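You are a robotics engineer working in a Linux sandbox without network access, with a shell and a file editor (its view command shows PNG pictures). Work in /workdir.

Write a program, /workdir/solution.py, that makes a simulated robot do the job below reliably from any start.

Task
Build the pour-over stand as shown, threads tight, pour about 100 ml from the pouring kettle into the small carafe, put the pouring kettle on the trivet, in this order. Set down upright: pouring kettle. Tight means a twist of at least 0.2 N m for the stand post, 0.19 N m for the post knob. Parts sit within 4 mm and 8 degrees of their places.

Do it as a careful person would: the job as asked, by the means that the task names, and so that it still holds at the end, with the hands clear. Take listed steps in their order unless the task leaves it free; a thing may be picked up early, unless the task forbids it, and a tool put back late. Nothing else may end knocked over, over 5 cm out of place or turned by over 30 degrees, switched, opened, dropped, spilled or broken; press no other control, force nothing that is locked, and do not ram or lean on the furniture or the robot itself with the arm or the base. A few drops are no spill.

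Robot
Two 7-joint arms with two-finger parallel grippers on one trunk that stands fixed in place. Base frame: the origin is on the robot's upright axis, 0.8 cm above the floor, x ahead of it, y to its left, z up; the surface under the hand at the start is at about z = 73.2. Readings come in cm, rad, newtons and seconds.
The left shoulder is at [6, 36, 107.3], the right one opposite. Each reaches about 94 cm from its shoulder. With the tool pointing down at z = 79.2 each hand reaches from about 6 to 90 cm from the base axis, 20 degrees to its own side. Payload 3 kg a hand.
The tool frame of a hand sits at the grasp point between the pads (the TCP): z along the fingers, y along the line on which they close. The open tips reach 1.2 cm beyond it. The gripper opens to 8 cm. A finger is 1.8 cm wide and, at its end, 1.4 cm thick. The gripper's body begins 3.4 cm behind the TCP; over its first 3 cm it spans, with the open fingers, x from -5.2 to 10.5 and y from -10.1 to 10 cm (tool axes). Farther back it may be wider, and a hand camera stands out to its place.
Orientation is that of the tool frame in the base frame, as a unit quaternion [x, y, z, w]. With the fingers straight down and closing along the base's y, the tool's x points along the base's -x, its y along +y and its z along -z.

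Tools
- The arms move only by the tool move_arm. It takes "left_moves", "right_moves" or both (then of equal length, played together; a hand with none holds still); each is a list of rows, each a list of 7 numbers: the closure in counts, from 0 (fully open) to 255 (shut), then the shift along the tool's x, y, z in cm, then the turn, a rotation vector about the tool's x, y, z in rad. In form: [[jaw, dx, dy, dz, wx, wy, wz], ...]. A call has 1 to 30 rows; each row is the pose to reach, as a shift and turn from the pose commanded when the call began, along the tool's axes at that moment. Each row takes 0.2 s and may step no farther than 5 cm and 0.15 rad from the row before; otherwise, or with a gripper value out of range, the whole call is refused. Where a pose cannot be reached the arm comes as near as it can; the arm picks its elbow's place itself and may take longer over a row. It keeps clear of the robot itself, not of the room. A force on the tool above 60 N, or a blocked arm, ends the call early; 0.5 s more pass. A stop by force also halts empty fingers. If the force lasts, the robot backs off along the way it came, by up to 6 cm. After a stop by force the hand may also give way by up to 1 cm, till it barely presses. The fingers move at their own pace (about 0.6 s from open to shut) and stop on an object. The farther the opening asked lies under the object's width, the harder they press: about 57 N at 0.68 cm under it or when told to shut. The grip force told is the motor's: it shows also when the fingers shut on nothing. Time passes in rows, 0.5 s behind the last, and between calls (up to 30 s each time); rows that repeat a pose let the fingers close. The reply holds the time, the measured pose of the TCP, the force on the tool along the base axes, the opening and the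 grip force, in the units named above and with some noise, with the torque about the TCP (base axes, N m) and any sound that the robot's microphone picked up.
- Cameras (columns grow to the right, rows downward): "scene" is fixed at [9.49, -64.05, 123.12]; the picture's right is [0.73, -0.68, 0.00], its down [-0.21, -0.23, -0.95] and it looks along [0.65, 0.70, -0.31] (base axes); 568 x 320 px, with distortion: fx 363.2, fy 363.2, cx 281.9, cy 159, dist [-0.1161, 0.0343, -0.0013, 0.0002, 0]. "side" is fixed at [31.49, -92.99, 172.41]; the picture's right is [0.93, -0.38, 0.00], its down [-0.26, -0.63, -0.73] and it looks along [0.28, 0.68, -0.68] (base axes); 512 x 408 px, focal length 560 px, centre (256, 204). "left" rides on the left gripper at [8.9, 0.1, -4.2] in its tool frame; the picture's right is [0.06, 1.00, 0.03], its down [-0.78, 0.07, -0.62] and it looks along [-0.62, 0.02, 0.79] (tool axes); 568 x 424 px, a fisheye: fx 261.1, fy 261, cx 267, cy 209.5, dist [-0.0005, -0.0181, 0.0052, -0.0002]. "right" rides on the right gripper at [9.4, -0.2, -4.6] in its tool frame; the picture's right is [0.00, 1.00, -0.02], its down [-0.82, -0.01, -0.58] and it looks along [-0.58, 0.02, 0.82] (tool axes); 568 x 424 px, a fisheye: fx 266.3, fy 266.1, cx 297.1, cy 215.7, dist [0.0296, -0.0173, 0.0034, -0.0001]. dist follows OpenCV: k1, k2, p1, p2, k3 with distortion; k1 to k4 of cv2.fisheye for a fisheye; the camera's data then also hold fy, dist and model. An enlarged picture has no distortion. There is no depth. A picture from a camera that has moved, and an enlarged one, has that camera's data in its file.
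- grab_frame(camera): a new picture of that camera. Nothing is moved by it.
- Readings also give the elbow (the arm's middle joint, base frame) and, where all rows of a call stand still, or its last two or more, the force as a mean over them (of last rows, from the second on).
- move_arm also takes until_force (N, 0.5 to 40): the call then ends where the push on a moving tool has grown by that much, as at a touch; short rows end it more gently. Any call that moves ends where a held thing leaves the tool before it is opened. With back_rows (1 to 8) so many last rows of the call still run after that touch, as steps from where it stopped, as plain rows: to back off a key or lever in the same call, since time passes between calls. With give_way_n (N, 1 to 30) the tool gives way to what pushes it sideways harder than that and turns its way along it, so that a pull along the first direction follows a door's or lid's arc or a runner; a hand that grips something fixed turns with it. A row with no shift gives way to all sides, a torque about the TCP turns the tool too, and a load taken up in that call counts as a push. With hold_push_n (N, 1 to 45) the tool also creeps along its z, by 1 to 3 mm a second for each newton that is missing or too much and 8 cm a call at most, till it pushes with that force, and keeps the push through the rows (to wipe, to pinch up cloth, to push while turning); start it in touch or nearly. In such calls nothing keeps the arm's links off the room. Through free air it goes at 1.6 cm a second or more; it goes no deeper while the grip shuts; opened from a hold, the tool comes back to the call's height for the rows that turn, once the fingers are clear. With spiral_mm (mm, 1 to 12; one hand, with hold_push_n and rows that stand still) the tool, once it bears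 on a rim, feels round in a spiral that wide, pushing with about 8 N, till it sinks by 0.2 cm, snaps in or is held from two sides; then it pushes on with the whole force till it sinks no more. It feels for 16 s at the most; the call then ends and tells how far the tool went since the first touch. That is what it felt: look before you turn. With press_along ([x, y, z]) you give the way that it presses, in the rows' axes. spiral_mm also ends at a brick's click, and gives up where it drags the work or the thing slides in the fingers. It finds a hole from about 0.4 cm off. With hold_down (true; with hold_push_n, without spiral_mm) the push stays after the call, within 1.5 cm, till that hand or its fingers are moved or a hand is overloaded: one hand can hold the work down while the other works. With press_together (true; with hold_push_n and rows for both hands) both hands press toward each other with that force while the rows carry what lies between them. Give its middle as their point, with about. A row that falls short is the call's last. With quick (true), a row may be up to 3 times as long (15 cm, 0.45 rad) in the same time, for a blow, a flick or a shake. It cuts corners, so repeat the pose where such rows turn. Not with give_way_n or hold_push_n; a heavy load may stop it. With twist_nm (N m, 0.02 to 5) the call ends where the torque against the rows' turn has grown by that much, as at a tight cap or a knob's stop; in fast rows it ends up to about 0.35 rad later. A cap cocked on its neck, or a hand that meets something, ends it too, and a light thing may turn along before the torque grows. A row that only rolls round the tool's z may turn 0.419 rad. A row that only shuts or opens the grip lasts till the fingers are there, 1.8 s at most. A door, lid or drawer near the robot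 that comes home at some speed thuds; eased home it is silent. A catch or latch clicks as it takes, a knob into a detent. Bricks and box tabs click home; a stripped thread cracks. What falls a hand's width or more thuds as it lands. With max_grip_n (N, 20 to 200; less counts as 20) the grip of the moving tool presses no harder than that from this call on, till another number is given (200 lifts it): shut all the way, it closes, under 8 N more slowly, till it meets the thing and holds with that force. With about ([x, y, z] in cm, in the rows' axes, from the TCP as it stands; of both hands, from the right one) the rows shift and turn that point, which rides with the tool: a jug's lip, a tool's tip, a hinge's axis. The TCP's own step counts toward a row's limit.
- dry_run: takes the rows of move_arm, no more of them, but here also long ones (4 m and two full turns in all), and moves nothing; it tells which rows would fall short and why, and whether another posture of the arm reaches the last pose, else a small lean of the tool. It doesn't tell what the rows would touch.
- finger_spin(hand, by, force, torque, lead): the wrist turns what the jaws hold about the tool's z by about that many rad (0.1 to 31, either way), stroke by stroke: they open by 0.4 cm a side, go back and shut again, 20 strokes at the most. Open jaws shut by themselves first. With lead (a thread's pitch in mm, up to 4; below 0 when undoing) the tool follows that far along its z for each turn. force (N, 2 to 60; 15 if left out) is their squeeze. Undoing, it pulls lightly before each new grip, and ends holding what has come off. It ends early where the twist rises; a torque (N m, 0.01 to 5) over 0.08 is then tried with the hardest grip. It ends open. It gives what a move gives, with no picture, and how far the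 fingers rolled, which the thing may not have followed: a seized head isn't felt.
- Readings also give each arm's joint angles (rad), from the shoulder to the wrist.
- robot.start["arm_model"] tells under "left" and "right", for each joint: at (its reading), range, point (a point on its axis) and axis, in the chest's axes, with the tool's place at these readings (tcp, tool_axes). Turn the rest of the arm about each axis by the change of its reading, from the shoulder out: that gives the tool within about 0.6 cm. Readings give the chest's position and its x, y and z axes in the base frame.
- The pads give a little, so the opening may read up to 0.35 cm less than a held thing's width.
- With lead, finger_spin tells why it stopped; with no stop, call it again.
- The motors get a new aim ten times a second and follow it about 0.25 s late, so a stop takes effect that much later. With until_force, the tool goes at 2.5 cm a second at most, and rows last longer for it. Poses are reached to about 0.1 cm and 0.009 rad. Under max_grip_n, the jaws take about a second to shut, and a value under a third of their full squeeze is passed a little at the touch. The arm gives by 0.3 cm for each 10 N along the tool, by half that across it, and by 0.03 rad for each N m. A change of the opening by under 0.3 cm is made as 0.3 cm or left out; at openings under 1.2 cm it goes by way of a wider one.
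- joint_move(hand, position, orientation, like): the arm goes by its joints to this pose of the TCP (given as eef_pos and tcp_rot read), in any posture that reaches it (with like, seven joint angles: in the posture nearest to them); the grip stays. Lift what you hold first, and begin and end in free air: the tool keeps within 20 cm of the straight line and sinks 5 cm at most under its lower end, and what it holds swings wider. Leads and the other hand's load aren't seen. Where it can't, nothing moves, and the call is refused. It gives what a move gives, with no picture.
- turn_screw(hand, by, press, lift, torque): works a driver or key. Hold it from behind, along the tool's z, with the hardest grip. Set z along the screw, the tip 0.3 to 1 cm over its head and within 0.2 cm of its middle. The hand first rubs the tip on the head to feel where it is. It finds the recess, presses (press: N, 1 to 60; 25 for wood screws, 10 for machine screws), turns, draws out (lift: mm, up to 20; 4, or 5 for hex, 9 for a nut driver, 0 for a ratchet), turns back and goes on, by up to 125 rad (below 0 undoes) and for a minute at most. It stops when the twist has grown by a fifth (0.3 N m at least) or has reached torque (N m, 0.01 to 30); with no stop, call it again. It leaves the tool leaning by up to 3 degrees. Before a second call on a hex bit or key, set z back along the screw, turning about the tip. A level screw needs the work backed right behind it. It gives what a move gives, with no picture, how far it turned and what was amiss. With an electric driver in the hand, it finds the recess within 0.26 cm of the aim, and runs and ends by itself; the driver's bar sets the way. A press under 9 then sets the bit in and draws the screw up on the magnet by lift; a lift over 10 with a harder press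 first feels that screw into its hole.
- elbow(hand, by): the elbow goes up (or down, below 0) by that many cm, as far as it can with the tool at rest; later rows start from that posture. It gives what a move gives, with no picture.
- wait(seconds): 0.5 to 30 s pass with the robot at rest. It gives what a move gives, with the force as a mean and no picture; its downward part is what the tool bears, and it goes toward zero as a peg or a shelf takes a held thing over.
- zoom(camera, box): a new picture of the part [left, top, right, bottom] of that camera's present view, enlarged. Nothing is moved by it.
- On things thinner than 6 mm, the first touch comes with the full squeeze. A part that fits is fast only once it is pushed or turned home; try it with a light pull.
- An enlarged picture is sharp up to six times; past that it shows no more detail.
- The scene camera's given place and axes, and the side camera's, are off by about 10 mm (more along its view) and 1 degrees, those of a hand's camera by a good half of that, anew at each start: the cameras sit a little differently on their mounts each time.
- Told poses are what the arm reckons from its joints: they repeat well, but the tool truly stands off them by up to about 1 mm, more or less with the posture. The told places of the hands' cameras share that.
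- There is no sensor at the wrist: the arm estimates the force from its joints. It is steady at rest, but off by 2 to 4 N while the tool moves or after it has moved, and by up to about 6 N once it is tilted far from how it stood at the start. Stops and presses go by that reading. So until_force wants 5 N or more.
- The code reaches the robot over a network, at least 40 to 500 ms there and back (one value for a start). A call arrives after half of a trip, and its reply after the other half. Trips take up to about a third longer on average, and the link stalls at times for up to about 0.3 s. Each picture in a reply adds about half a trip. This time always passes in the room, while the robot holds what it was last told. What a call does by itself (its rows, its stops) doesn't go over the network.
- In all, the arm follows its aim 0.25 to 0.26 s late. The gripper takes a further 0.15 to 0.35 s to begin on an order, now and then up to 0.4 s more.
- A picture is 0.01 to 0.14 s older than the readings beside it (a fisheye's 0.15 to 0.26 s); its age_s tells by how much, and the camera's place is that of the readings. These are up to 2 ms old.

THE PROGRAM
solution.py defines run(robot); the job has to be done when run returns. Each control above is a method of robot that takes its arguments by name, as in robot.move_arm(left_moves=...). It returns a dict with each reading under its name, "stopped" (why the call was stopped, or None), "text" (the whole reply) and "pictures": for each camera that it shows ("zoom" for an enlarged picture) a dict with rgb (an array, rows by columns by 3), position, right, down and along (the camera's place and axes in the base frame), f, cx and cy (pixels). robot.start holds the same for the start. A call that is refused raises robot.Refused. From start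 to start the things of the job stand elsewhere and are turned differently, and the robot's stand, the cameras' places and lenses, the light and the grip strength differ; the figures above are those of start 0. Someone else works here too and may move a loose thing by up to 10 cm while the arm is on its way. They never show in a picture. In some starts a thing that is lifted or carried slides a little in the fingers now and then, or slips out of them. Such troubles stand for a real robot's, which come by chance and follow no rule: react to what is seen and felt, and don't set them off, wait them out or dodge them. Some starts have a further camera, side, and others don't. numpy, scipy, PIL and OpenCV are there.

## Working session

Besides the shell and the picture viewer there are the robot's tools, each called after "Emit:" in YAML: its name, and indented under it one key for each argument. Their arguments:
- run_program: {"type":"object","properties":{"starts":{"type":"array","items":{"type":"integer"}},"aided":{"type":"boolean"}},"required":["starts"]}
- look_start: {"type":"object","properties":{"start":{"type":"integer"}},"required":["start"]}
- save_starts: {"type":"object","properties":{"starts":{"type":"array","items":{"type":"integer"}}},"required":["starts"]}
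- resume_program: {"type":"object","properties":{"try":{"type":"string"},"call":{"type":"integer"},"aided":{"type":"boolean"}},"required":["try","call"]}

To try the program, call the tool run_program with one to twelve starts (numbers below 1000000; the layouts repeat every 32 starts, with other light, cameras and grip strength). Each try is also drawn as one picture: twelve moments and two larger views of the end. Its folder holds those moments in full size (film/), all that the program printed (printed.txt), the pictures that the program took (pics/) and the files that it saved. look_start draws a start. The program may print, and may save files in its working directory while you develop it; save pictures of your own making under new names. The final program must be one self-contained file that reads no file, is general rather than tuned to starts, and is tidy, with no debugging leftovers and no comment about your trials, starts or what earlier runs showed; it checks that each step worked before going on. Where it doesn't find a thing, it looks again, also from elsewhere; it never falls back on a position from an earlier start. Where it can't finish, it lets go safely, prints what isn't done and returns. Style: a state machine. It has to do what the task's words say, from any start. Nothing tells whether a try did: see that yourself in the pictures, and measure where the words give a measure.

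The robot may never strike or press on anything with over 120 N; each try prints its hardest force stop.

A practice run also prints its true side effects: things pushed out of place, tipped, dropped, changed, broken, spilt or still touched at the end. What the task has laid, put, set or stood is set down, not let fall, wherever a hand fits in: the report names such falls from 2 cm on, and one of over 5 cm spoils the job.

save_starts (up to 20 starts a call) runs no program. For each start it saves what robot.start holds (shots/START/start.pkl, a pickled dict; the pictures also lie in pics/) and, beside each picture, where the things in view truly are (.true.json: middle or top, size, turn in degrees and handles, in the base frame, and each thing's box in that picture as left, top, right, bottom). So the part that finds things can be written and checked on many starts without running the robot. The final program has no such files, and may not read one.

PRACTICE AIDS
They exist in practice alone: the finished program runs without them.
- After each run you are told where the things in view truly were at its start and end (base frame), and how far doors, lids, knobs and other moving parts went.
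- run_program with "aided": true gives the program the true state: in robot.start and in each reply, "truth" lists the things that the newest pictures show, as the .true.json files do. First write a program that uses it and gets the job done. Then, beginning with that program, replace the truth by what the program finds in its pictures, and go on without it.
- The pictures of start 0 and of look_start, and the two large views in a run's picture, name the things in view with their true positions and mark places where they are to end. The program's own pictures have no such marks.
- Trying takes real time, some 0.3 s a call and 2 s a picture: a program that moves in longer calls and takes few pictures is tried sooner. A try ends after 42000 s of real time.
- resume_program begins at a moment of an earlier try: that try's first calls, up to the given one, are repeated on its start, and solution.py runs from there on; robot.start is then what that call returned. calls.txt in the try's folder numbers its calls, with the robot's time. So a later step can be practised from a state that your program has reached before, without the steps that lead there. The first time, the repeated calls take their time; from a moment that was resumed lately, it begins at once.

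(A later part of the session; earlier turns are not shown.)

```bash
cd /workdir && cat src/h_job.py
```

```text
from g_planner import *


# ---------------------------------------------------------------- the job

WANTED_ML, ML_PER_RAD, FIRST_TILT = 100.0, 660.0, 0.1
AROUND = np.r_[np.eye(3), -np.eye(3)]
TIGHT_NM, SNUG_NM = 0.25, 0.38
MOST_TROUBLES, MOST_ERRANDS = 7, 16
STEPS = {"cork pad": "lay the cork pad in the base", "carafe": "stand the carafe on the pad",
         "post": "screw the post onto the base", "brass arm": "put the brass arm on the post",
         "knob": "screw the knob onto the post", "dripper": "set the dripper in the ring",
         "water": "pour 100 ml into the carafe", "kettle": "put the kettle on the trivet"}


State = Enum("State", "CALIBRATE SURVEY SEARCH PLAN PICK PULL SWIVEL LIFT CARRY AIM SEAT SCREW POUR RELEASE CHECK "
                      "RECOVER LET_GO PARK END")


class Job:
    """The state machine. Each state has a method of its name, which does its work and gives the next state."""

    def __init__(self, robot):
        self.robot, self.scene = robot, Scene()
        self.hands = [Hand(robot, "left"), Hand(robot, "right")]
        self.hands[1].other, self.hands[0].other = self.hands
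        self.planner = Planner(self.scene, self.hands)
        self.state, self.todo, self.lost = State.CALIBRATE, list(STEPS), []
        self.troubles = self.errands = self.misses = self.doubts = self.screwed = self.vain_searches = 0
        self.name, self.hand, self.width = self.todo[0], self.hands[0], 8.0
        self.grasp = self.posture = self.stops = self.goal = self.origin = self.taken_at = None
        self.finger_pictures, self.empty, self.tilt, self.poured = [], None, FIRST_TILT, 0.0

    def run(self):
        while self.state is not State.END:
            self.state = self.advance()
        for step in self.todo:
            print("Not done:", STEPS[step])
        if not self.todo:
            print(f"All done; the carafe holds about {self.poured:.0f} ml.")

    def advance(self):
        try:
            return getattr(self, self.state.name.lower())()
        except (Trouble, self.robot.Refused) as trouble:
            print(f"Trouble in {self.state.name}: {trouble}")
            self.troubles += 1
            self.lost += [name for name in getattr(trouble, "lost", ()) if name not in self.lost]
            if self.state in (State.LET_GO, State.PARK):
                return State(self.state.value + 1)
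            return State.RECOVER if self.troubles <= MOST_TROUBLES else State.LET_GO

    @property
    def part(self):
        return PARTS.get(self.name, STUD)

    @property
    def opening(self):
        return min(self.width + self.part.play, 8)

    @property
    def to_go(self):
        """About how far the thread has yet to be turned."""
        return 2 * np.pi * self.part.thread / THREAD_LEAD - self.screwed

    @property
    def helper(self):
        return self.hand.other

    # ------------------------------------------------------------ states

    def calibrate(self):
        """Finds how the cameras sit on the hands, and the base, the table and the leaflet from above."""
        self.finger_pictures, pictures = [], []
        for hand in self.hands:
            if self.troubles:
                hand.glide([pose(6 * heading(2.4 * self.troubles)) @ hand.tool], 0.5)
            own = []
            for opening, sides in ((2, [0]), (8, [-5.3, 5.3])):
                hand.grip(opening)
                hand.stay(2)
                for y in sides:
                    own.append(hand.look(apply(hand.tool, [(1, y - 3.5, -3.6), (1, y + 3.5, -3.6), (1, y, 2.2)])))
            rough_mount(own)
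            calibrate(own)
            self.finger_pictures += own
            pictures.append(hand.look())
        self.scene.find_room(pictures, 0.9 - 0.04 * self.troubles)
        self.troubles = 0
        return State.SURVEY

    def survey(self):
        """Looks at both sides of the base from two places each, and finds every thing of the job."""
        scene, pictures = self.scene, []
        for hand in self.hands:
            left = scene.poses["room"][:3, 1]
            target, eyes = place(scene.poses["base"]) + left * 14 * hand.outward, []
            self.make_way(hand)
            for _ in range(2):
                self.face(hand, target, [48], [58, 72], eyes, scene.poses)
                pictures += [hand.look(apply(pose(target) @ all_round(8), [30, 0, 3])), hand.look(self.outline("base"))]
                eyes.append(pictures[-1].eye)
        scene.poses["base"] = scene.roughly("base", scene.poses["base"] @ all_round(2), pictures[1::2], 0.8)
        for _ in range(2):
            base = max(scene.poses["base"] @ all_round(2),
                       key=lambda at: scene.likeness("base", at, pictures[1::2], ()) or 0)
            scene.poses["base"] = calibrate(self.finger_pictures, scene.shapes["base"], base, pictures[1::2])
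        scene.refit_room(pictures[::2])
        self.lost = scene.search(LOOSE, pictures[::2], place(scene.poses["base"]), 44)
        scene.note_clutter(pictures[::2])
        return State.SEARCH

    def search(self):
        """Looks for the first lost thing from more and more places, and for others that it may have pushed away."""
        scene, pictures = self.scene, []
        if not self.lost:
            return State.PLAN
        name, free = self.lost[0], [hand for hand in self.hands if not hand.held]
        for look in range(6):
            target = place(scene.poses["base"]) + scene.poses["room"][:3, 1] * (-18 if name in LOOSE[:2] else 18)
            if name in scene.poses and look < 4:
                target = apply(scene.poses[name], scene.shapes[name].middle)
            hand = min(free, key=lambda hand: norm(hand.chain.points[0] - target))
            self.make_way(hand)
            hand.grip(8)
            eyes = [picture.eye for picture in pictures]
            self.face(hand, target, [40, 52], [45, 60, 75], eyes, scene.poses)
            pictures.append(hand.look(target + AROUND * norm(place(hand.tool) - target) * (0.55 + 0.03 * look)))
            if look:
                doubted = self.lost + (scene.moved(pictures[-3:]) if look > 1 else [])
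                names = [each for each in ["base", *LOOSE] if each in doubted]
                least = max(1.19 - 0.04 * (look + self.vain_searches), 0.9)
                missing = scene.search(names, pictures[-3:], target, 20 + 5 * look, least)
                self.lost = [each for each in self.lost if each in missing]
            if name not in self.lost:
                self.vain_searches = 0
                return State.SEARCH
        self.vain_searches += 1
        raise Trouble(f"the {name} was not found")

    def plan(self):
        if not self.todo:
            return State.PARK
        if self.hand.held:
            self.measure_hold()
            return State.CARRY
        self.name = "kettle" if self.todo[0] == "water" else self.todo[0]
        may_be_done = not self.part.thread and self.todo[0] != "water" and self.doubts < 2
        if self.name in self.scene.built or (may_be_done and self.scene.is_seated(self.name)):
            return State.CHECK
        self.errands, self.doubts = self.errands + 1, 0
        if self.errands > MOST_ERRANDS:
            raise Trouble(f"moving things about does not bring the {self.name} to its place")
        errand = self.planner.next_errand(self.name, self.todo[0] == "water")
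        self.name, self.hand, self.grasp, self.width, self.posture, self.stops = errand[1:]
        return State.PICK

    def pick(self):
        hand, name, part, scene = self.hand, self.name, self.part, self.scene
        self.make_way(hand)
        hand.grip(self.opening)
        self.travel(hand, [self.posture], back=BACK_OFF)
        self.check_surroundings(hand)
        hand.way_out = hand.tool
        for distances in ([BACK_OFF - 1.5, 3.5], [0.0]):
            self.measure(hand, name)
            tool = scene.poses[name] @ self.grasp
            way = tool @ shift(z=np.negative(distances))
            if hand.follow(way, 0.12, until_force=8) and apart(hand.tool, way[-1])[0] > 0.3:
                raise Trouble(f"the hand met something on its way to the {name}", name)
        if part.thread and scene.is_seated(name):
            return State.SCREW
        if self.width == ASTRIDE:
            return State.SWIVEL
        hand.grip(0, part.grip)
        if self.dropped():
            raise Trouble(f"the fingers missed the {name}", name)
        if name == "base":
            return State.PULL
        astray, self.origin = place(inverse(hand.tool) @ tool), scene.poses.pop(name)
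        hand.held, hand.hold = name, shift(y=-astray[1]) @ inverse(hand.tool) @ self.origin
        return State.LIFT

    def pull(self):
        """Slides the base by its stud to where the arms reach better."""
        hand, poses = self.hand, self.scene.poses
        hold = inverse(hand.tool) @ poses["base"]
        hand.follow([self.stops[0] @ inverse(hold)], 0.06, until_force=15)
        poses["base"] = frame([*place(hand.tool @ hold)[:2], self.scene.table], UP, (hand.tool @ hold)[:3, 0])
        hand.way_out = hand.tool @ shift(z=-BACK_OFF)
        self.measure(hand, "base")
        return State.RELEASE

    def swivel(self):
        """Swings the lying post round between the closing fingers, so that it can be taken."""
        for opening in (5.5, 3.5, 0):
            self.hand.grip(opening, 20)
        self.scene.poses["post"], self.lost = self.stops[0], ["post"]
        return State.RELEASE

    def lift(self):
        """Raises the thing a little, and sets it back for another grasp if it sags in the fingers."""
        hand, name, self.taken_at = self.hand, self.name, self.hand.tool
        hand.way_out = shift(z=2 if name == "kettle" else LIFT) @ hand.tool
        self.withdraw(hand)
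        if self.measure_hold() > (0.2 if self.part.round else 0.07) and (name == "kettle" or self.troubles < 3):
            self.set_back()
            raise Trouble(f"the {name} sags in the fingers")
        return State.CARRY

    def carry(self):
        hand, name, pour = self.hand, self.name, self.todo[0] == "water" and self.stops is None
        self.make_way(hand)
        goals = self.planner.goals(name, pour) if self.stops is None else self.stops
        grasp = inverse(hand.hold)
        if name == "kettle":
            at = self.pose_of(name)
            cost, _, goal, way = self.planner.level_ways(hand, hand.q[None], at[None], grasp[None], goals, pour)
            if not np.isfinite(cost):
                if apart(hand.tool, self.taken_at)[0] < LIFT:
                    self.set_back()
                raise Trouble("no way was found to carry the kettle")
            hand.glide(way, 0.4)
            self.goal = goals[goal]
        else:
            cost, postures = self.planner.handle(hand, name, goals, grasp[None], self.stops is None, leeway=0.45)
            tool = self.travel(hand, self.planner.ranked(hand, cost, postures),
                               up=rise_over(name) if self.stops is None else LIFT)
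            self.goal = goals[np.argmin(np.sum(apart(goals, tool @ hand.hold), 0))]
        return State.POUR if pour else State.AIM

    def aim(self):
        """Brings the held thing to just over its place, by sight."""
        hand, name, part, scene = self.hand, self.name, self.part, self.scene
        if self.measure_hold() > 0.12:
            raise Trouble(f"the {name} has turned in the fingers")
        self.check_surroundings(hand)
        if self.stops is None:
            marks = {"trivet": ["trivet"], "post": ["base", "post"], "brass arm": ["base", "brass arm"]}
            on_parent = inverse(scene.poses[part.parent]) @ self.goal
            self.measure(hand, *marks.get(part.parent, ["base"]))
            self.goal = scene.poses[part.parent] @ on_parent
        if name == "post":
            self.goal = pose(heading(2.4 * self.misses) * 0.11 * np.sqrt(self.misses)) @ self.goal
        hand.way_out = hand.tool
        for height in (1.3, 1.1, 0.9):
            hand.glide([shift(z=part.entry + height) @ self.goal @ inverse(hand.hold)], 0.1)
            if self.measure_hold() > 0.12:
                raise Trouble(f"the {name} has turned in the fingers")
            dev("aim", miss=self.off_goal()[:2])  # DEV
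            if norm(self.off_goal()[:2]) < (0.06 if self.stops is None and name != "kettle" else 0.25):
                break
        return State.SEAT

    def seat(self):
        """Lowers the held thing till it bears, and feels for the hole if it stays high."""
        hand, name, part = self.hand, self.name, self.part
        into_hole, halfway = self.stops is None and name != "kettle", min(0.45 * part.entry, 0.5)
        for _ in range(1 if into_hole else 2):
            if self.off_goal()[2] > 0.35:
                hand.follow([shift(z=-0.7 - self.off_goal()[2]) @ hand.tool], 0.035, until_force=6)
        if self.dropped() or abs(self.off_goal()[2]) > halfway:
            self.measure_hold()
        high = self.off_goal()[2]
        dev("seat", high=high)  # DEV
        if into_hole and high > (0.1 if name == "knob" else halfway):
            felt = hand.press_down(8, 3, spiral_mm=4)
            # the feeling has tilted or dragged the stand
            if part.thread and norm(aside := self.off_goal() * [1, 1, 0]) > 0.5:
                hand.follow([pose(-aside) @ hand.tool], 0.035)
            high = self.off_goal()[2] - 0.15 * ("sank" in (felt or ""))
            dev("spiral", high=high, found=felt)  # DEV
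        highest = halfway + (0.1 if part.thread else 0.15 + 0.1 * self.misses) if into_hole else 1.2
        if self.dropped() or not -0.6 < high < highest:
            self.misses += into_hole
            if into_hole and part.thread:
                hand.follow([hand.tool @ turn(z=-0.5)], 0.5)  # frees a thread that may have caught
            raise Trouble(f"the {name} did not come to rest in its place")
        if into_hole and name == "dripper":
            self.centre_ring()
        self.scene.poses[name], self.screwed = self.goal, 0.0
        return State.SCREW if into_hole and part.thread else State.RELEASE

    def screw(self):
        """Screws the post or the knob tight. For the knob, the other hand bars the brass arm from turning along."""
        hand, helper, name, scene = self.hand, self.helper, self.name, self.scene
        spot = place(self.pose_of(name)) + UP * self.part.grasps[0, 2, 3]
        on_axis = frame(spot, -UP, hand.tool[:3, 0])
        hand.held, hand.way_out, self.lost = None, on_axis @ shift(z=-BACK_OFF), ["base", name]
        far, angle = apart(hand.tool, on_axis)
        dev("axis", far=far, angle=angle)  # DEV
        if far > 0.2 or angle > 0.035:
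            hand.grip(self.opening)
            for height in (1.0, 0.0):
                hand.glide([shift(z=height) @ on_axis], 0.1)
        self.measure(hand, "base")
        if name == "knob":
            helper.grip(0, 20)
            tool = self.travel(helper, self.planner.ranked(helper, *self.planner.backstops(helper)), back=BACK_OFF)
< truncated lines 300-346 >
...ne.built + [name])
        picture, covers = hand.look(self.outline(name, self.part.parent)), self.covers(name)
        self.measure(hand, "trivet" if name == "kettle" else "base", picture=picture)
        freedom = {"brass arm": (0.1, 0.1, 0.03, 0.05, 0.05, 0.2), "carafe": (1, 1, 0.2, 0.1, 0.1, 0),
                   "kettle": (1, 1, 0.05, 0.01, 0.01, 0.2)}.get(name, (1, 1, 0.05, 0.01, 0.01, 0))
        at = fit(scene.shapes[name], scene.poses[name], [picture], freedom, covers, scene.poses[name])
        scene.poses[name], likeness = at, scene.likeness(name, at, [picture], covers) or 0
        dev("check", name=name, at=at, off=place(at) - place(scene.seat(name)), rot=np.degrees(rotvec(inverse(scene.seat(name)) @ at)), like=likeness)  # DEV
        if name == "knob": dev("armyaw", rot=np.degrees(rotvec(inverse(scene.seat("brass arm")) @ fit(scene.shapes["brass arm"], scene.seat("brass arm"), [picture], (0.3, 0.3, 0.05, 0.01, 0.01, 0.2), self.covers("brass arm")))))  # DEV
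        if not self.part.thread and (likeness < 0.8 or not scene.is_seated(name)):
            scene.built, self.doubts = [other for other in scene.built if other != name], self.doubts + 1
            raise Trouble(f"the {name} is not in its place", name)
        scene.add_to_stand(name)
        return self.step_done()

    def pour(self):
        """Tips the kettle bit by bit over the dripper while the other hand's camera watches the level in the carafe."""
        hand, helper, scene = self.hand, self.helper, self.scene
        helper.grip(8)
        self.travel(helper, self.planner.ranked(helper, *self.planner.level_views(helper, yaw_of(self.goal))))
        base = scene.poses["base"]
        self.measure(helper, "base")
        view, carafe = self.outline("cork pad", "carafe"), scene.poses["carafe"]
        if apart(base, scene.poses["base"])[0] < 1:
            scene.move("base", base)  # so low a view tells the distance too poorly to aim the spout by
        self.empty = self.empty or (helper.look(view), carafe)
        hand.way_out, step, looks = hand.tool, 0.0, 0
        while looks or self.poured < WANTED_ML - 4:
            if not looks:
                self.tilt, expected = self.tilt + step, self.poured + step * ML_PER_RAD
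            if self.tilt > MOST_TILT + 0.1:
                raise Trouble("the kettle gives too little water")
            self.measure_hold(0.3)
            self.tip(self.tilt, 0.01 * bool(looks))
            hand.stay(10)
            wet, volumes, merit = water_levels((helper.look(view), carafe), self.empty)
            merit *= (volumes > 12) * (0.4 + 0.6 * ramp(abs(volumes - expected), 60, 25))
            self.poured = volumes[merit.argmax()] if merit.max() > 0.2 else expected * wet
            dev("pour", tilt=np.degrees(self.tilt), poured=self.poured, ml=volumes[merit.argmax()], wet=wet, merit=merit.max())  # DEV
            # the water runs on for a while after each step
            looks = (looks + 1) % 4 if 0 < self.poured < WANTED_ML + 18 else 0
            step = np.clip(0.85 * (WANTED_ML + 1 - self.poured) / ML_PER_RAD, 0.007, 0.04)
        self.tip(0.0)
        hand.way_out = None
        return self.step_done()

    def recover(self):
        """Gets both hands into free air, and notes a thing that has left the fingers."""
        hand, scene = self.hand, self.scene
        if not scene.poses:
            return State.CALIBRATE
        if hand.held and self.dropped():
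            hand.stay(4)
            if hand.gap > 0.6:  # it has slid till the fingers caught another part of it
                hand.hold = inverse(hand.tool) @ shift(z=-2) @ hand.tool @ hand.hold
                self.put_down()
            at = self.pose_of(hand.held)
            fall = apply(at, scene.shapes[hand.held].hull)[:, 2].min() - scene.table
            scene.poses[hand.held] = shift(z=-fall) @ at
            self.lost, hand.held = list(dict.fromkeys([hand.held, *self.lost])), None
            if fall < BACK_OFF and hand.way_out is None:
                hand.way_out = hand.tool @ shift(z=2 - BACK_OFF)
        if not hand.held:
            hand.grip(self.opening)
        elif self.troubles % 3 == 0:
            self.stops = self.resting_places()
        if self.posture is not None and self.troubles > bool(self.lost) + 2 * bool(hand.held):
            self.planner.shunned.append((hand, self.posture))
        for each in (self.helper, hand):
            self.withdraw(each)
        hemmed_in = hand.tool[2, 3] < scene.table + 20 and self.planner.hand_room(hand.tool[None], hand.gap)[0] < 1
        if hemmed_in and self.troubles > 1:
            hand.follow([shift(z=6) @ hand.tool], 0.1, until_force=8)
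        return State.SEARCH if len(scene.poses) > 3 else State.SURVEY

    def let_go(self):
        """Gives up, and puts a held thing down."""
        self.recover()
        if self.hand.held:
            self.put_down()
            self.scene.poses[self.name] = self.pose_of(self.name)
            self.release()
        return State.PARK

    def park(self):
        for hand in (self.hand, self.helper) if self.scene.poses else ():
            self.make_way(hand)
        return State.END

    # ------------------------------------------------------------ what the states share

    def step_done(self):
        self.todo.pop(0)
        self.troubles = self.errands = self.misses = self.doubts = self.screwed = 0
        self.planner.shunned, self.stops = [], None
        return State.PLAN

    def resting_places(self):
        """Where the held thing may be put down: on the bare table, or where it lay."""
        places = self.scene.free_places(self.hand.held).reshape(-1, 4, 4)
        lay_loose = self.origin[2, 3] < self.scene.table + 0.5 or abs(self.origin[2, 2]) < 0.5
        return np.concatenate([places, [self.origin]]) if lay_loose or not len(places) else places

    def set_back(self):
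        """Lowers what has just been lifted to where it stood, so that it can be taken in another way."""
        hand, name = self.hand, self.name
        hand.follow([self.taken_at], 0.1, until_force=14)
        self.scene.poses[name], hand.held, hand.way_out = self.origin, None, self.taken_at @ shift(z=-BACK_OFF)
        self.planner.shunned.append((hand, self.posture))
        self.lost.append(name)

    def put_down(self):
        """Lowers the held thing till it bears: where it was taken, on a free place, or else on what is under it."""
        hand, self.stops = self.hand, self.resting_places()
        if norm((place(self.pose_of(hand.held)) - place(self.origin))[:2]) > 1:
            with suppress(Trouble, self.robot.Refused):
                self.withdraw(hand)
                self.carry()
        hand.follow([shift(z=self.scene.table - 4 - self.pose_of(hand.held)[2, 3]) @ hand.tool], 0.05, until_force=6)
        hand.way_out = hand.tool @ shift(z=-BACK_OFF)

    def travel(self, hand, postures, back=0.0, up=0.0):
        """Takes the hand to the first of the postures to which there is a free way, but that far back and up.
        Gives the tool's pose in that posture."""
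        for posture in postures:
            tool = hand.chain.tool_at(posture)
            route = self.planner.route(hand, hand.chain.led(posture, shift(z=up) @ tool @ shift(z=-back)))
            if route is not None:
                for start, goal in zip(route, route[1:]):
                    hand.swing(start, goal)
                hand.stay(1)
                return tool
        raise Trouble(f"no free way was found for the {hand.side} arm")

    def face(self, hand, *view):
        self.travel(hand, self.planner.ranked(hand, *self.planner.viewpoints(hand, *view)))

    def withdraw(self, hand):
        if hand.way_out is not None:
            way_out, hand.way_out = hand.way_out, None
            hand.glide([way_out if hand.held else frame(place(way_out), way_out[:3, 2], hand.tool[:3, 0])], 0.2)

    def make_way(self, hand):
        """Parks the other arm at its side, unless it holds something."""
        other = hand.other
        posture = np.array([0.55 * other.outward * other.chain.axes[0, 2], -0.5, 0, 1.8, 0, 1.7,
                            np.clip(other.q[6], -2, 0.5)])
        if not other.held and abs(other.q - posture).max() > 0.25:
            self.travel(other, [posture])

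    def stroke(self, length, torque, push, yaw):
        """Turns what the fingers hold clockwise, with a push that keeps the base at its yaw.
        It is tight if it withstands the torque four times running, or if it drags the pressed base round,
        which takes more than a tight twist."""
        hand, scene = self.hand, self.scene
        for angle, step, twist in [(length, min(length / 7, 0.16), min(torque, 0.32)),
                                   (0.2, 0.03, torque), (0.13, 0.02, torque), (0.13, 0.02, torque)]:
            wound = hand.wound()
            withstood = "torque" in (hand.roll(angle, step, hold_push_n=push, twist_nm=twist) or "")
            self.screwed += max(hand.wound() - wound, 0)
            self.measure(hand, "base")
            telling = self.to_go < STROKE and (withstood or angle < 0.3)
            dragged = wrap(yaw - yaw_of(scene.poses["base"])) > (0.06 if telling else 0.14)
            dev("twist", withstood=withstood, drag=np.degrees(wrap(yaw - yaw_of(scene.poses["base"]))), to_go=self.to_go)  # DEV
            if dragged or not withstood:
                return dragged
        return True

    def square_arm(self):
        """Brings the ring to right over the carafe: onward by the tight knob, or back by the other hand's nudge."""
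        scene, covers, seat = self.scene, self.covers("brass arm"), self.scene.seat("brass arm")
        freedom = (0.15, 0.15, 0.1, 0.005, 0.01, 0.1)
        for _ in range(3):
            pictures = [hand.look(self.outline("brass arm")) for hand in self.hands]
            poses = [fit(scene.shapes["brass arm"], at, pictures, freedom, covers, at, (0.4, 0.2, 0.1))
                     for at in seat @ turn(z=np.arange(-0.12, 0.05, 0.04))]
            merit = [scene.likeness("brass arm", at, pictures, covers) or 0 for at in poses]
            yaw = yaw_of(inverse(seat) @ poses[np.argmax(merit)])
            dev("square", yaw=np.degrees(yaw), like=max(merit))  # DEV
            if abs(yaw) < 0.015 or max(merit) < 0.7:
                return
            if yaw > 0:
                self.hand.roll(yaw + 0.01, 0.01)
            else:
                nudge = seat @ turn(z=min(-yaw, 0.06)) @ inverse(seat)
                self.helper.follow([nudge @ self.helper.tool], 0.05, until_force=12)

    def centre_ring(self):
        """Draws the ring back over the carafe by the dripper in it, if it has been pushed the loosening way."""
        base = self.scene.poses["base"]
        aside = (inverse(base) @ self.pose_of("dripper"))[1, 3]
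        dev("ring", aside=aside)  # DEV
        if aside > 0.25:
            self.hand.follow([pose(-aside * base[:3, 1]) @ self.hand.tool], 0.035, until_force=8)

    def tip(self, tilt, leeway=0.0):
        """Turns the kettle about the tip of its spout to this tilt, unless it is within the leeway of it."""
        hand = self.hand
        now = -np.arcsin((hand.tool @ hand.hold)[2, 0])
        if abs(tilt - now) > leeway:
            tilts = np.linspace(now, tilt, int(abs(tilt - now) / 0.1) + 2)[1:]
            hand.glide([self.planner.pouring(yaw_of(self.goal), each) @ inverse(hand.hold) for each in tilts], 0.2)

    def pose_of(self, name):
        return self.hand.tool @ self.hand.hold if name == self.hand.held else self.scene.poses[name]

    def outline(self, *names):
        """Points round these things, for a picture to take in."""
        points = np.concatenate([apply(self.pose_of(name), self.scene.shapes[name].hull) for name in names])
        return (points + 1.2 * AROUND[:, None]).reshape(-1, 3)

    def covers(self, name):
        """What may hide a thing."""
        held = self.hand.held
        load = [] if held in (None, name) else [(self.scene.shapes[held], self.pose_of(held))]
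        return self.scene.solids(name) + load

    def measure(self, hand, *names, picture=None):
        """Sets the poses of resting things by a picture from close by."""
        scene, picture = self.scene, picture or hand.look(self.outline(*names))
        for name in names:
            covers = self.covers(name)
            poses = [scene.refit(name, scene.poses[name], [picture], covers, wide + (0.8, 0.4, 0.2, 0.12))
                     for wide in ((), (2, 1.2))]
            near, far = (scene.likeness(name, at, [picture], covers) for at in poses)
            if near is not None:
                at, likeness = (poses[1], far) if far and far > max(near + 0.08, 1) else (poses[0], near)
                dev("measure", name=name, at=at, by=place(at) - place(scene.poses[name]), like=likeness, wide=likeness != near or None)  # DEV
                if likeness < (0.9 if name in ("base", "post", "brass arm") else 0.7) - 0.04 * self.troubles:
                    raise Trouble(f"the {name} is not where it was", "base" if name in scene.built else name)
                scene.move(name, at)

    def check_surroundings(self, hand):
        """Makes sure that the loose things in view of either hand still stand where they were seen."""
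        load = [(self.scene.shapes[hand.held], self.pose_of(hand.held))] if hand.held else []
        for each in (hand, hand.other)[:max(3 - self.troubles, 0)]:
            doubted = self.scene.moved([each.look()], load)
            if moved := [name for name in doubted if name in self.scene.moved([each.look(self.outline(name))], load)]:
                raise Trouble(f"the {moved[0]} has been moved", *moved)

    def dropped(self):
        return abs(self.hand.gap - self.width) > 0.35

    def off_goal(self):
        return place(self.hand.tool @ self.hand.hold) - place(self.goal)

    def measure_hold(self, leeway=0.0):
        """Sees how the thing sits in the fingers and notes a change beyond the leeway. Gives how far it has turned."""
        hand, name, scene = self.hand, self.name, self.scene
        if self.dropped():
            raise Trouble(f"the {name} has left the fingers")
        likeness, hold = seen = scene.refit_held(name, hand.hold, hand.look(self.outline(name)))
        if likeness < 1.0:
            likeness, hold = max(seen, scene.refit_held(name, hand.hold, hand.look(), True), key=lambda seen: seen[0])
        change = hold @ inverse(hand.hold)  # DEV
        dev("hold", name=name, at=hand.tool @ hold, by=place(change), rot=np.degrees(rotvec(change)), like=likeness)  # DEV
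        if likeness < 0.7 - 0.1 * self.troubles:
            raise Trouble(f"the {name} is not seen in the fingers")
        angle, hull = apart(hand.hold, hold)[1], scene.shapes[name].hull
        if norm(apply(hold, hull) - apply(hand.hold, hull)).max() > leeway:
            hand.hold = hold
        return angle


def run(robot):
    Job(robot).run()
```

```bash
cd /workdir && cat src/z_dev.py tools/build.py
```

```text
# dev only: recorder, log and resume
import pickle, time, sys, os, traceback
np.set_printoptions(suppress=True, precision=2, linewidth=200)
TN = {'cork pad':'cork pad','carafe':'small carafe','brass arm':'brass arm','dripper':'cone dripper','post':'stand post','knob':'post knob','kettle':'pouring kettle','trivet':'trivet','base':'stand base'}
class D: log = None; rec = None; job = None; truth = {}; calls = 0; pic = -1; t = 0
def truth_error(name, at):
    t = D.truth.get(TN.get(name))
    return None if t is None else apply(at, D.job.scene.shapes[name].middle) - t['centre']
def dev(tag, **k):
    if D.log is None: return
    pickle.dump(('dev', tag, dict(k), D.pic), D.rec)
    if 'at' in k: k['err'] = truth_error(k['name'], k.pop('at'))
    print('   ', tag, 'p%d' % D.pic, *[f'{n}={np.round(v, 2) if isinstance(v, (float, np.ndarray, list)) else v}'.replace('name=', '') for n, v in k.items() if v is not None], file=D.log, flush=True)
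class Recorder:
    def __init__(s, robot): s.robot, s.start, s.Refused = robot, robot.start, robot.Refused
    def __getattr__(s, name):
        def call(**k):
            try: r = getattr(s.robot, name)(**k)
            except s.Refused as e: print('    REFUSED', name, e, file=D.log, flush=True); raise
            D.calls += 1; t0 = D.t; D.t = r.get('time_s', D.t); q = {a: b for a, b in r.items() if a != 'pictures'}
            for c, p in (r.get('pictures') or {}).items():
                D.pic += 1; D.truth = {t['name']: t for t in r.get('truth') or [] if 'centre' in t}
                h = D.job.hands[k['camera'] == 'right']; j = D.job
                pickle.dump(('pic', dict(p, rgb=cv2.imencode('.png', p['rgb'])[1]), dict(side=h.side, gap=h.gap, told=h.camera.told, mount=h.camera.mount, state=j.state.name, step=j.todo[:1], poses=dict(j.scene.poses), built=list(j.scene.built), held=j.hand.held, hold=j.hand.hold, tool=j.hand.tool, truth=D.truth), D.pic), D.rec)
            pickle.dump(('call', name, k, q), D.rec); D.rec.flush()
            odd = {a: b for a, b in q.items() if 'out of reach' in a or 'stops so far' in a or 'sound' in a or 'heard' in a or a == 'fingers rolled'}
            if name == 'joint_move':
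                e = abs(np.array(r[k['hand'] + '_joint angles']) - k['like']).max()
                if e > 0.25: odd['posture off'] = round(e, 2)
            if odd or (r.get('stopped') and 'as much as was asked' not in r['stopped'] and 'torque grew' not in r['stopped']): print('    !', name, k.get('by', ''), (r.get('stopped') or '')[:130], odd, file=D.log, flush=True)
            return r
        return call
def snapshot(job):
    return dict(job={k: v for k, v in vars(job).items() if k not in ('robot', 'scene', 'hands', 'planner', 'finger_pictures', 'hand', 'shunned', 'empty', 'state', 'advance')}, state=job.state.name, hand=job.hands.index(job.hand),
                scene={k: v for k, v in vars(job.scene).items() if k != 'shapes'}, hands=[({k: v for k, v in vars(h).items() if k not in ('robot', 'chain', 'camera', 'reply', 'other')}, h.camera.mount, None) for h in job.hands])
def restore(job, s):
    vars(job).update(s['job']); vars(job.scene).update(s['scene']); job.state = State[s['state']]; job.hand = job.hands[s['hand']]
    for h, (v, m, c) in zip(job.hands, s['hands']): vars(h).update(v); h.camera.mount = m
def records(run):
    with open(f'/workdir/runs/{run}/rec.pkl', 'rb') as f:
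        while True:
            try: yield pickle.load(f)
            except Exception: return
def run(robot):
    D.log, D.rec = open('log.txt', 'w'), open('rec.pkl', 'wb'); rb = Recorder(robot); snap = None; D.t = robot.start['time_s']
    if D.t > 0:
        for r in [r for run in OPT['resume'].split(',') for r in records(run) if r[0] in ('start', 'snap')]:
            if r[0] == 'start': rb.start = r[1]
            if r[0] == 'snap' and r[1] <= D.t + 0.05 and (snap is None or r[1] > snap[1]): snap = r
    pickle.dump(('start', rb.start), D.rec)
    job = D.job = Job(rb)
    if snap: restore(job, snap[2]); D.calls = snap[3]; [h.note(robot.start) for h in job.hands]
    advance = job.advance
    def traced():
        pickle.dump(('snap', D.t, snapshot(job), D.calls), D.rec)
        D.bad = getattr(D, 'bad', 0) + (job.state is State.RECOVER)
        if D.bad > int(OPT.get('bad', 5)) or D.t > 2600 or OPT.get('until', '').replace('-', ' ') in (job.state.name, *job.todo[:1]): job.todo = []; return State.END
        print(job.state.name, job.todo[:1], job.hand.side, 'via' * (job.stops is not None), 'call', D.calls, 't', D.t, 'cpu %.0f' % time.process_time(), 'cost %.1f' % getattr(job.planner, 'last_cost', 0), file=D.log, flush=True)
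        n = job.troubles; s = advance()
        return s
    job.advance = traced
    class Tee:
        def write(s, t): out.write(t); D.log.write(t)
        def flush(s): out.flush(); D.log.flush()
    out, sys.stdout = sys.stdout, Tee()
    if 'exp' in OPT: exec(open('/workdir/tmp/' + OPT['exp']).read(), globals()); job.run = lambda: exp(job)
    try: job.run(); print('poured %.0f' % job.poured, 'cpu %.0f' % time.process_time())
    except Exception: print(traceback.format_exc()[-900:])
    finally: sys.stdout = out; D.log.close(); D.rec.close()
"""build.py [dev] [key=value ...] [out=FILE]"""
import sys,re,glob
dev='dev' in sys.argv; opt=dict(a.split('=') for a in sys.argv[1:] if '=' in a)
parts=[re.sub(r'^from [a-h]_\w+ import \*\n','',open(f).read(),flags=re.M).strip('\n') for f in sorted(glob.glob('/workdir/src/[a-h]_*.py'))]
s='\n\n\n'.join(parts)+'\n'
if dev: s='import os; os.environ["OPENBLAS_NUM_THREADS"]="1"\n'+s+f'\nOPT={opt}\n'+open('/workdir/src/z_dev.py').read()
else: s=re.sub(r'^.*# DEV\n','',s,flags=re.M)
open(opt.get('out','/workdir/solution.py'),'w').write(s)
if dev: open('/workdir/tools/sol.py','w').write(s)
compile(s,'solution.py','exec'); print(len(s.splitlines()),'lines')
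```

```bash
cd /workdir && python tools/build.py dev bad=9 resume=083_start1004 until=post && sed -n 296,350p src/h_job.py && head -50 runs/083_start1004/log.txt | cut -c1-170
```

```text
2314 lines
        self.measure(hand, "base")
        if name == "knob":
            helper.grip(0, 20)
            tool = self.travel(helper, self.planner.ranked(helper, *self.planner.backstops(helper)), back=BACK_OFF)
            helper.way_out, on_base = helper.tool, inverse(scene.poses["base"]) @ tool
        vain, tight, yaw = 0, False, yaw_of(scene.poses["base"])
        while not tight:
            if vain > 8:
                raise Trouble(f"the {name} does not get tight")
            if name == "knob" and apart(helper.tool, scene.poses["base"] @ on_base)[0] > 0.12:
                helper.glide([scene.poses["base"] @ on_base], 0.12)
            hand.grip(0)
            if self.dropped():
                raise Trouble(f"the fingers missed the {name}")
            torque, push = np.interp(vain, [2, 6], [SNUG_NM, TIGHT_NM]), np.interp(vain, [2, 6], [16, 8])
            to_go, top = self.to_go, hand.tool[2, 3]
            # a tight post may take the base along
            most = max(to_go - 2.1, 0.22) if name == "post" and to_go > 0.3 else STROKE
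            yaw = yaw_of(scene.poses["base"]) if to_go > 2 else yaw
            tight = self.stroke(np.clip(STROKE - hand.wound(), 0.1, min(most, STROKE)), torque, push, yaw)
            turned = to_go - self.to_go
            dev("stroke", turned=turned, dz=top - hand.tool[2, 3], off=place(hand.tool) - spot, force=hand.reading("force"), gap=hand.gap)  # DEV
            vain = vain + (most > 1.2) if turned < 1.2 or self.to_go < -2 * STROKE else 0
            spot[2] -= np.clip(top - hand.tool[2, 3], 0, turned * THREAD_LEAD / (2 * np.pi))
            if norm((axis := place(scene.seat(name))[:2]) - spot[:2]) > 0.35:
                spot[:2] = axis
            if tight and name == "knob":
                self.square_arm()
            hand.grip(self.width + 2)
            hand.roll(0 if tight else -hand.wound(), 0.4, 0.08 * push)  # the push has left the arm's aim below the hand
            hand.glide([frame(spot, -UP, hand.tool[:3, 0])], 0.2)
        dev("screw", to_go=self.to_go, vain=vain)  # DEV
        self.lost = []
        return State.RELEASE

    def release(self):
        hand = self.hand
        hand.grip(self.opening)
        hand.held, hand.way_out = None, hand.tool @ shift(z=-BACK_OFF)
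        if self.stops is None:
            self.scene.add_to_stand(self.name)
        self.withdraw(self.helper)
        self.withdraw(hand)
        return State.CHECK if self.stops is None else State.SEARCH

    def check(self):
        """Sees that the thing sits in its place."""
        scene, name, hand = self.scene, self.name, self.hand
        if self.troubles:
            middle = apply(scene.poses[name], scene.shapes[name].middle)
            self.face(hand, middle, [28, 36], [45, 60], (), scene.built + [name])
        picture, covers = hand.look(self.outline(name, self.part.parent)), self.covers(name)
        self.measure(hand, "trivet" if name == "kettle" else "base", picture=picture)
        freedom = {"brass arm": (0.1, 0.1, 0.03, 0.05, 0.05, 0.2), "carafe": (1, 1, 0.2, 0.1, 0.1, 0),
                   "kettle": (1, 1, 0.05, 0.01, 0.01, 0.2)}.get(name, (1, 1, 0.05, 0.01, 0.01, 0))
CALIBRATE ['cork pad'] left  call 0 t 0.0 cpu 1 cost 0.0
    room p7 room merit=[1.41 1.2  1.28 1.41 1.15 0.88 1.02 1.  ]
    room p7 base merit=[1.25 1.15 1.25 1.15 0.49 0.68 0.86 0.93]
    room p7 leaflet merit=[1.44 1.45 1.44 1.47]
SURVEY ['cork pad'] left  call 16 t 10.8 cpu 5 cost 0.0
    room p15 base merit=[1.43 1.13]
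    search p15 kettle merit=[1.42 1.15 1.13]
    search p15 trivet merit=[1.5  0.94]
    search p15 dripper merit=[1.37]
    search p15 brass arm merit=[1.47 1.   0.97]
    search p15 post merit=[1.15 1.14 1.07]
    search p15 cork pad merit=[1.36 0.97 0.7 ]
    search p15 carafe merit=[1.78 1.14 1.1 ]
    search p15 knob merit=[1.44]
SEARCH ['cork pad'] left  call 37 t 40.0 cpu 29 cost 0.9
    search p17 post merit=[1.35 1.35 1.12]
SEARCH ['cork pad'] left  call 47 t 78.2 cpu 32 cost 0.8
PLAN ['cork pad'] left  call 47 t 78.2 cpu 32 cost 0.8
PICK ['cork pad'] left  call 47 t 78.2 cpu 34 cost 3.3
    around p19 post like=1.07
    measure p20 cork pad by=[0.01 0.14 0.  ] like=1.07 err=[ 0.02 -0.01 -0.2 ]
    measure p21 cork pad by=[ 0.01 -0.01  0.  ] like=1.06 err=[ 0.02 -0.02 -0.2 ]
LIFT ['cork pad'] left  call 58 t 101.7 cpu 36 cost 3.3
    hold p22 cork pad by=[-0.    0.   -0.05] rot=[-0.02 -0.25 -0.03] like=1.2 err=[-0.03 -0.02 -0.12]
CARRY ['cork pad'] left  call 60 t 104.0 cpu 36 cost 3.3
    REFUSED joint_move it found no way there; nothing moved
    ! joint_move  stopped (left hand): the held thing left the tool; the commanded pose is now the measured one {'heard': 'thud', 'posture off': np.float64(0.41)}
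Trouble in CARRY: the left hand did not arrive: stopped (left hand): the held thing left the tool; the commanded pose is now the measured one
RECOVER ['cork pad'] left  call 63 t 114.3 cpu 38 cost 0.9
SEARCH ['cork pad'] left  call 65 t 117.1 cpu 38 cost 0.9
    search p24 cork pad merit=[0.77 0.68]
    search p25 cork pad merit=[0.8 0.7]
    search p26 cork pad merit=[0.85 0.81 0.53]
    search p27 cork pad merit=[0.84 0.75]
    search p28 cork pad merit=[0.83 0.56]
Trouble in SEARCH: the cork pad was not found
RECOVER ['cork pad'] left  call 97 t 167.6 cpu 45 cost 1.1
SEARCH ['cork pad'] left  call 98 t 169.8 cpu 45 cost 1.1
    search p30 cork pad merit=[0.78 0.75]
    search p31 cork pad merit=[0.71 0.65 0.54]
    search p32 cork pad merit=[0.63 0.59]
    search p33 cork pad merit=[0.61 0.58]
    search p34 cork pad merit=[0.71 0.61]
Trouble in SEARCH: the cork pad was not found
RECOVER ['cork pad'] left  call 127 t 217.1 cpu 53 cost 0.8
SEARCH ['cork pad'] left  call 128 t 219.6 cpu 53 cost 0.8
    search p36 cork pad merit=[0.78 0.68]
    search p37 cork pad merit=[0.78 0.7 ]
    search p38 cork pad merit=[0.84 0.82]
    search p39 cork pad merit=[0.82 0.71]
```

```bash
cd /workdir && grep -n "^OPT" solution.py && sed -n 60,68p runs/083_start1004/calls.txt | cut -c1-150
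```

```text
2245:OPT={'bad': '9', 'resume': '083_start1004', 'until': 'post'}
60 104.1 s zoom
61 107.2 s joint_move
62 111.1 s joint_move
63 114.3 s joint_move
64 115.7 s move_arm
65 117.1 s move_arm
66 119.8 s joint_move
67 121.6 s joint_move
68 123.2 s move_arm
```

Emit:
resume_program:
  try: "083_start1004"
  call: 65
  aided: true

```text
start 1004: the program ran to its end; ended at 230 s after 68 calls; force stops 0; side effects: none; picture: runs/084_start1004/film.png
truly, at the start (base frame, cm): cork pad middle [81.0, 20.3, 74.9], turned -89.0 degrees; small carafe middle [62.2, 14.9, 80.3], turned -69.0 degrees; brass arm middle [58.1, -6.2, 75.2], turned -99.0 degrees; cone dripper middle [73.9, 12.5, 77.7], turned -115.0 degrees; stand post middle [57.0, 26.0, 75.3], turned 89.0 degrees; post knob middle [82.6, 11.6, 75.1], turned 105.0 degrees; pouring kettle middle [75.4, -34.0, 79.3], turned 176.0 degrees; trivet top [58.0, -22.3, 74.9], turned -174.0 degrees; trivet middle [58.0, -22.3, 74.6], turned -84.0 degrees
truly, at the end (base frame, cm): cork pad middle [71.5, -9.3, 76.3], turned -13.0 degrees; small carafe middle [71.5, -9.2, 82.8], turned -82.0 degrees; brass arm middle [58.1, -6.2, 75.2], turned -99.0 degrees; cone dripper middle [73.9, 12.5, 77.7], turned -115.0 degrees; stand post middle [57.0, 26.0, 75.3], turned 89.0 degrees; post knob middle [82.6, 11.6, 75.1], turned 105.0 degrees; pouring kettle middle [75.4, -34.0, 79.3], turned 176.0 degrees; trivet top [58.0, -22.3, 74.9], turned -174.0 degrees; stand base middle [71.4, -6.1, 75.7], turned -89.0 degrees; trivet middle [58.0, -22.3, 74.6], turned -84.0 degrees; pour-over stand leaflet middle [101.9, -9.8, 87.4], turned -86.0 degrees; sample box inner wall middle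 [67.2, -46.6, 74.3], turned to -0.0 degrees (shut 90.0, open 0.0)
truly, parts that move: sample box inner wall turns from 90 (shut) to 0 (open) degrees: -0 at the start, -0 to -0 on the way, -0 at the end; sample box wall top turns from 90 (shut) to 0 (open) degrees: -0 at the start, -0 to -0 on the way, -0 at the end; sample box left front ear turns from 90 (shut) to 0 (open) degrees: -0 at the start, -0 to -0 on the way, -0 at the end; sample box front wall turns from 90 (shut) to 0 (open) degrees: -0 at the start, -0 to -0 on the way, -0 at the end; sample box right front ear turns from 90 (shut) to 0 (open) degrees: -0 at the start, -0 to -0 on the way, -0 at the end
All done; the carafe holds about 0 ml.
poured 0 cpu 14
```

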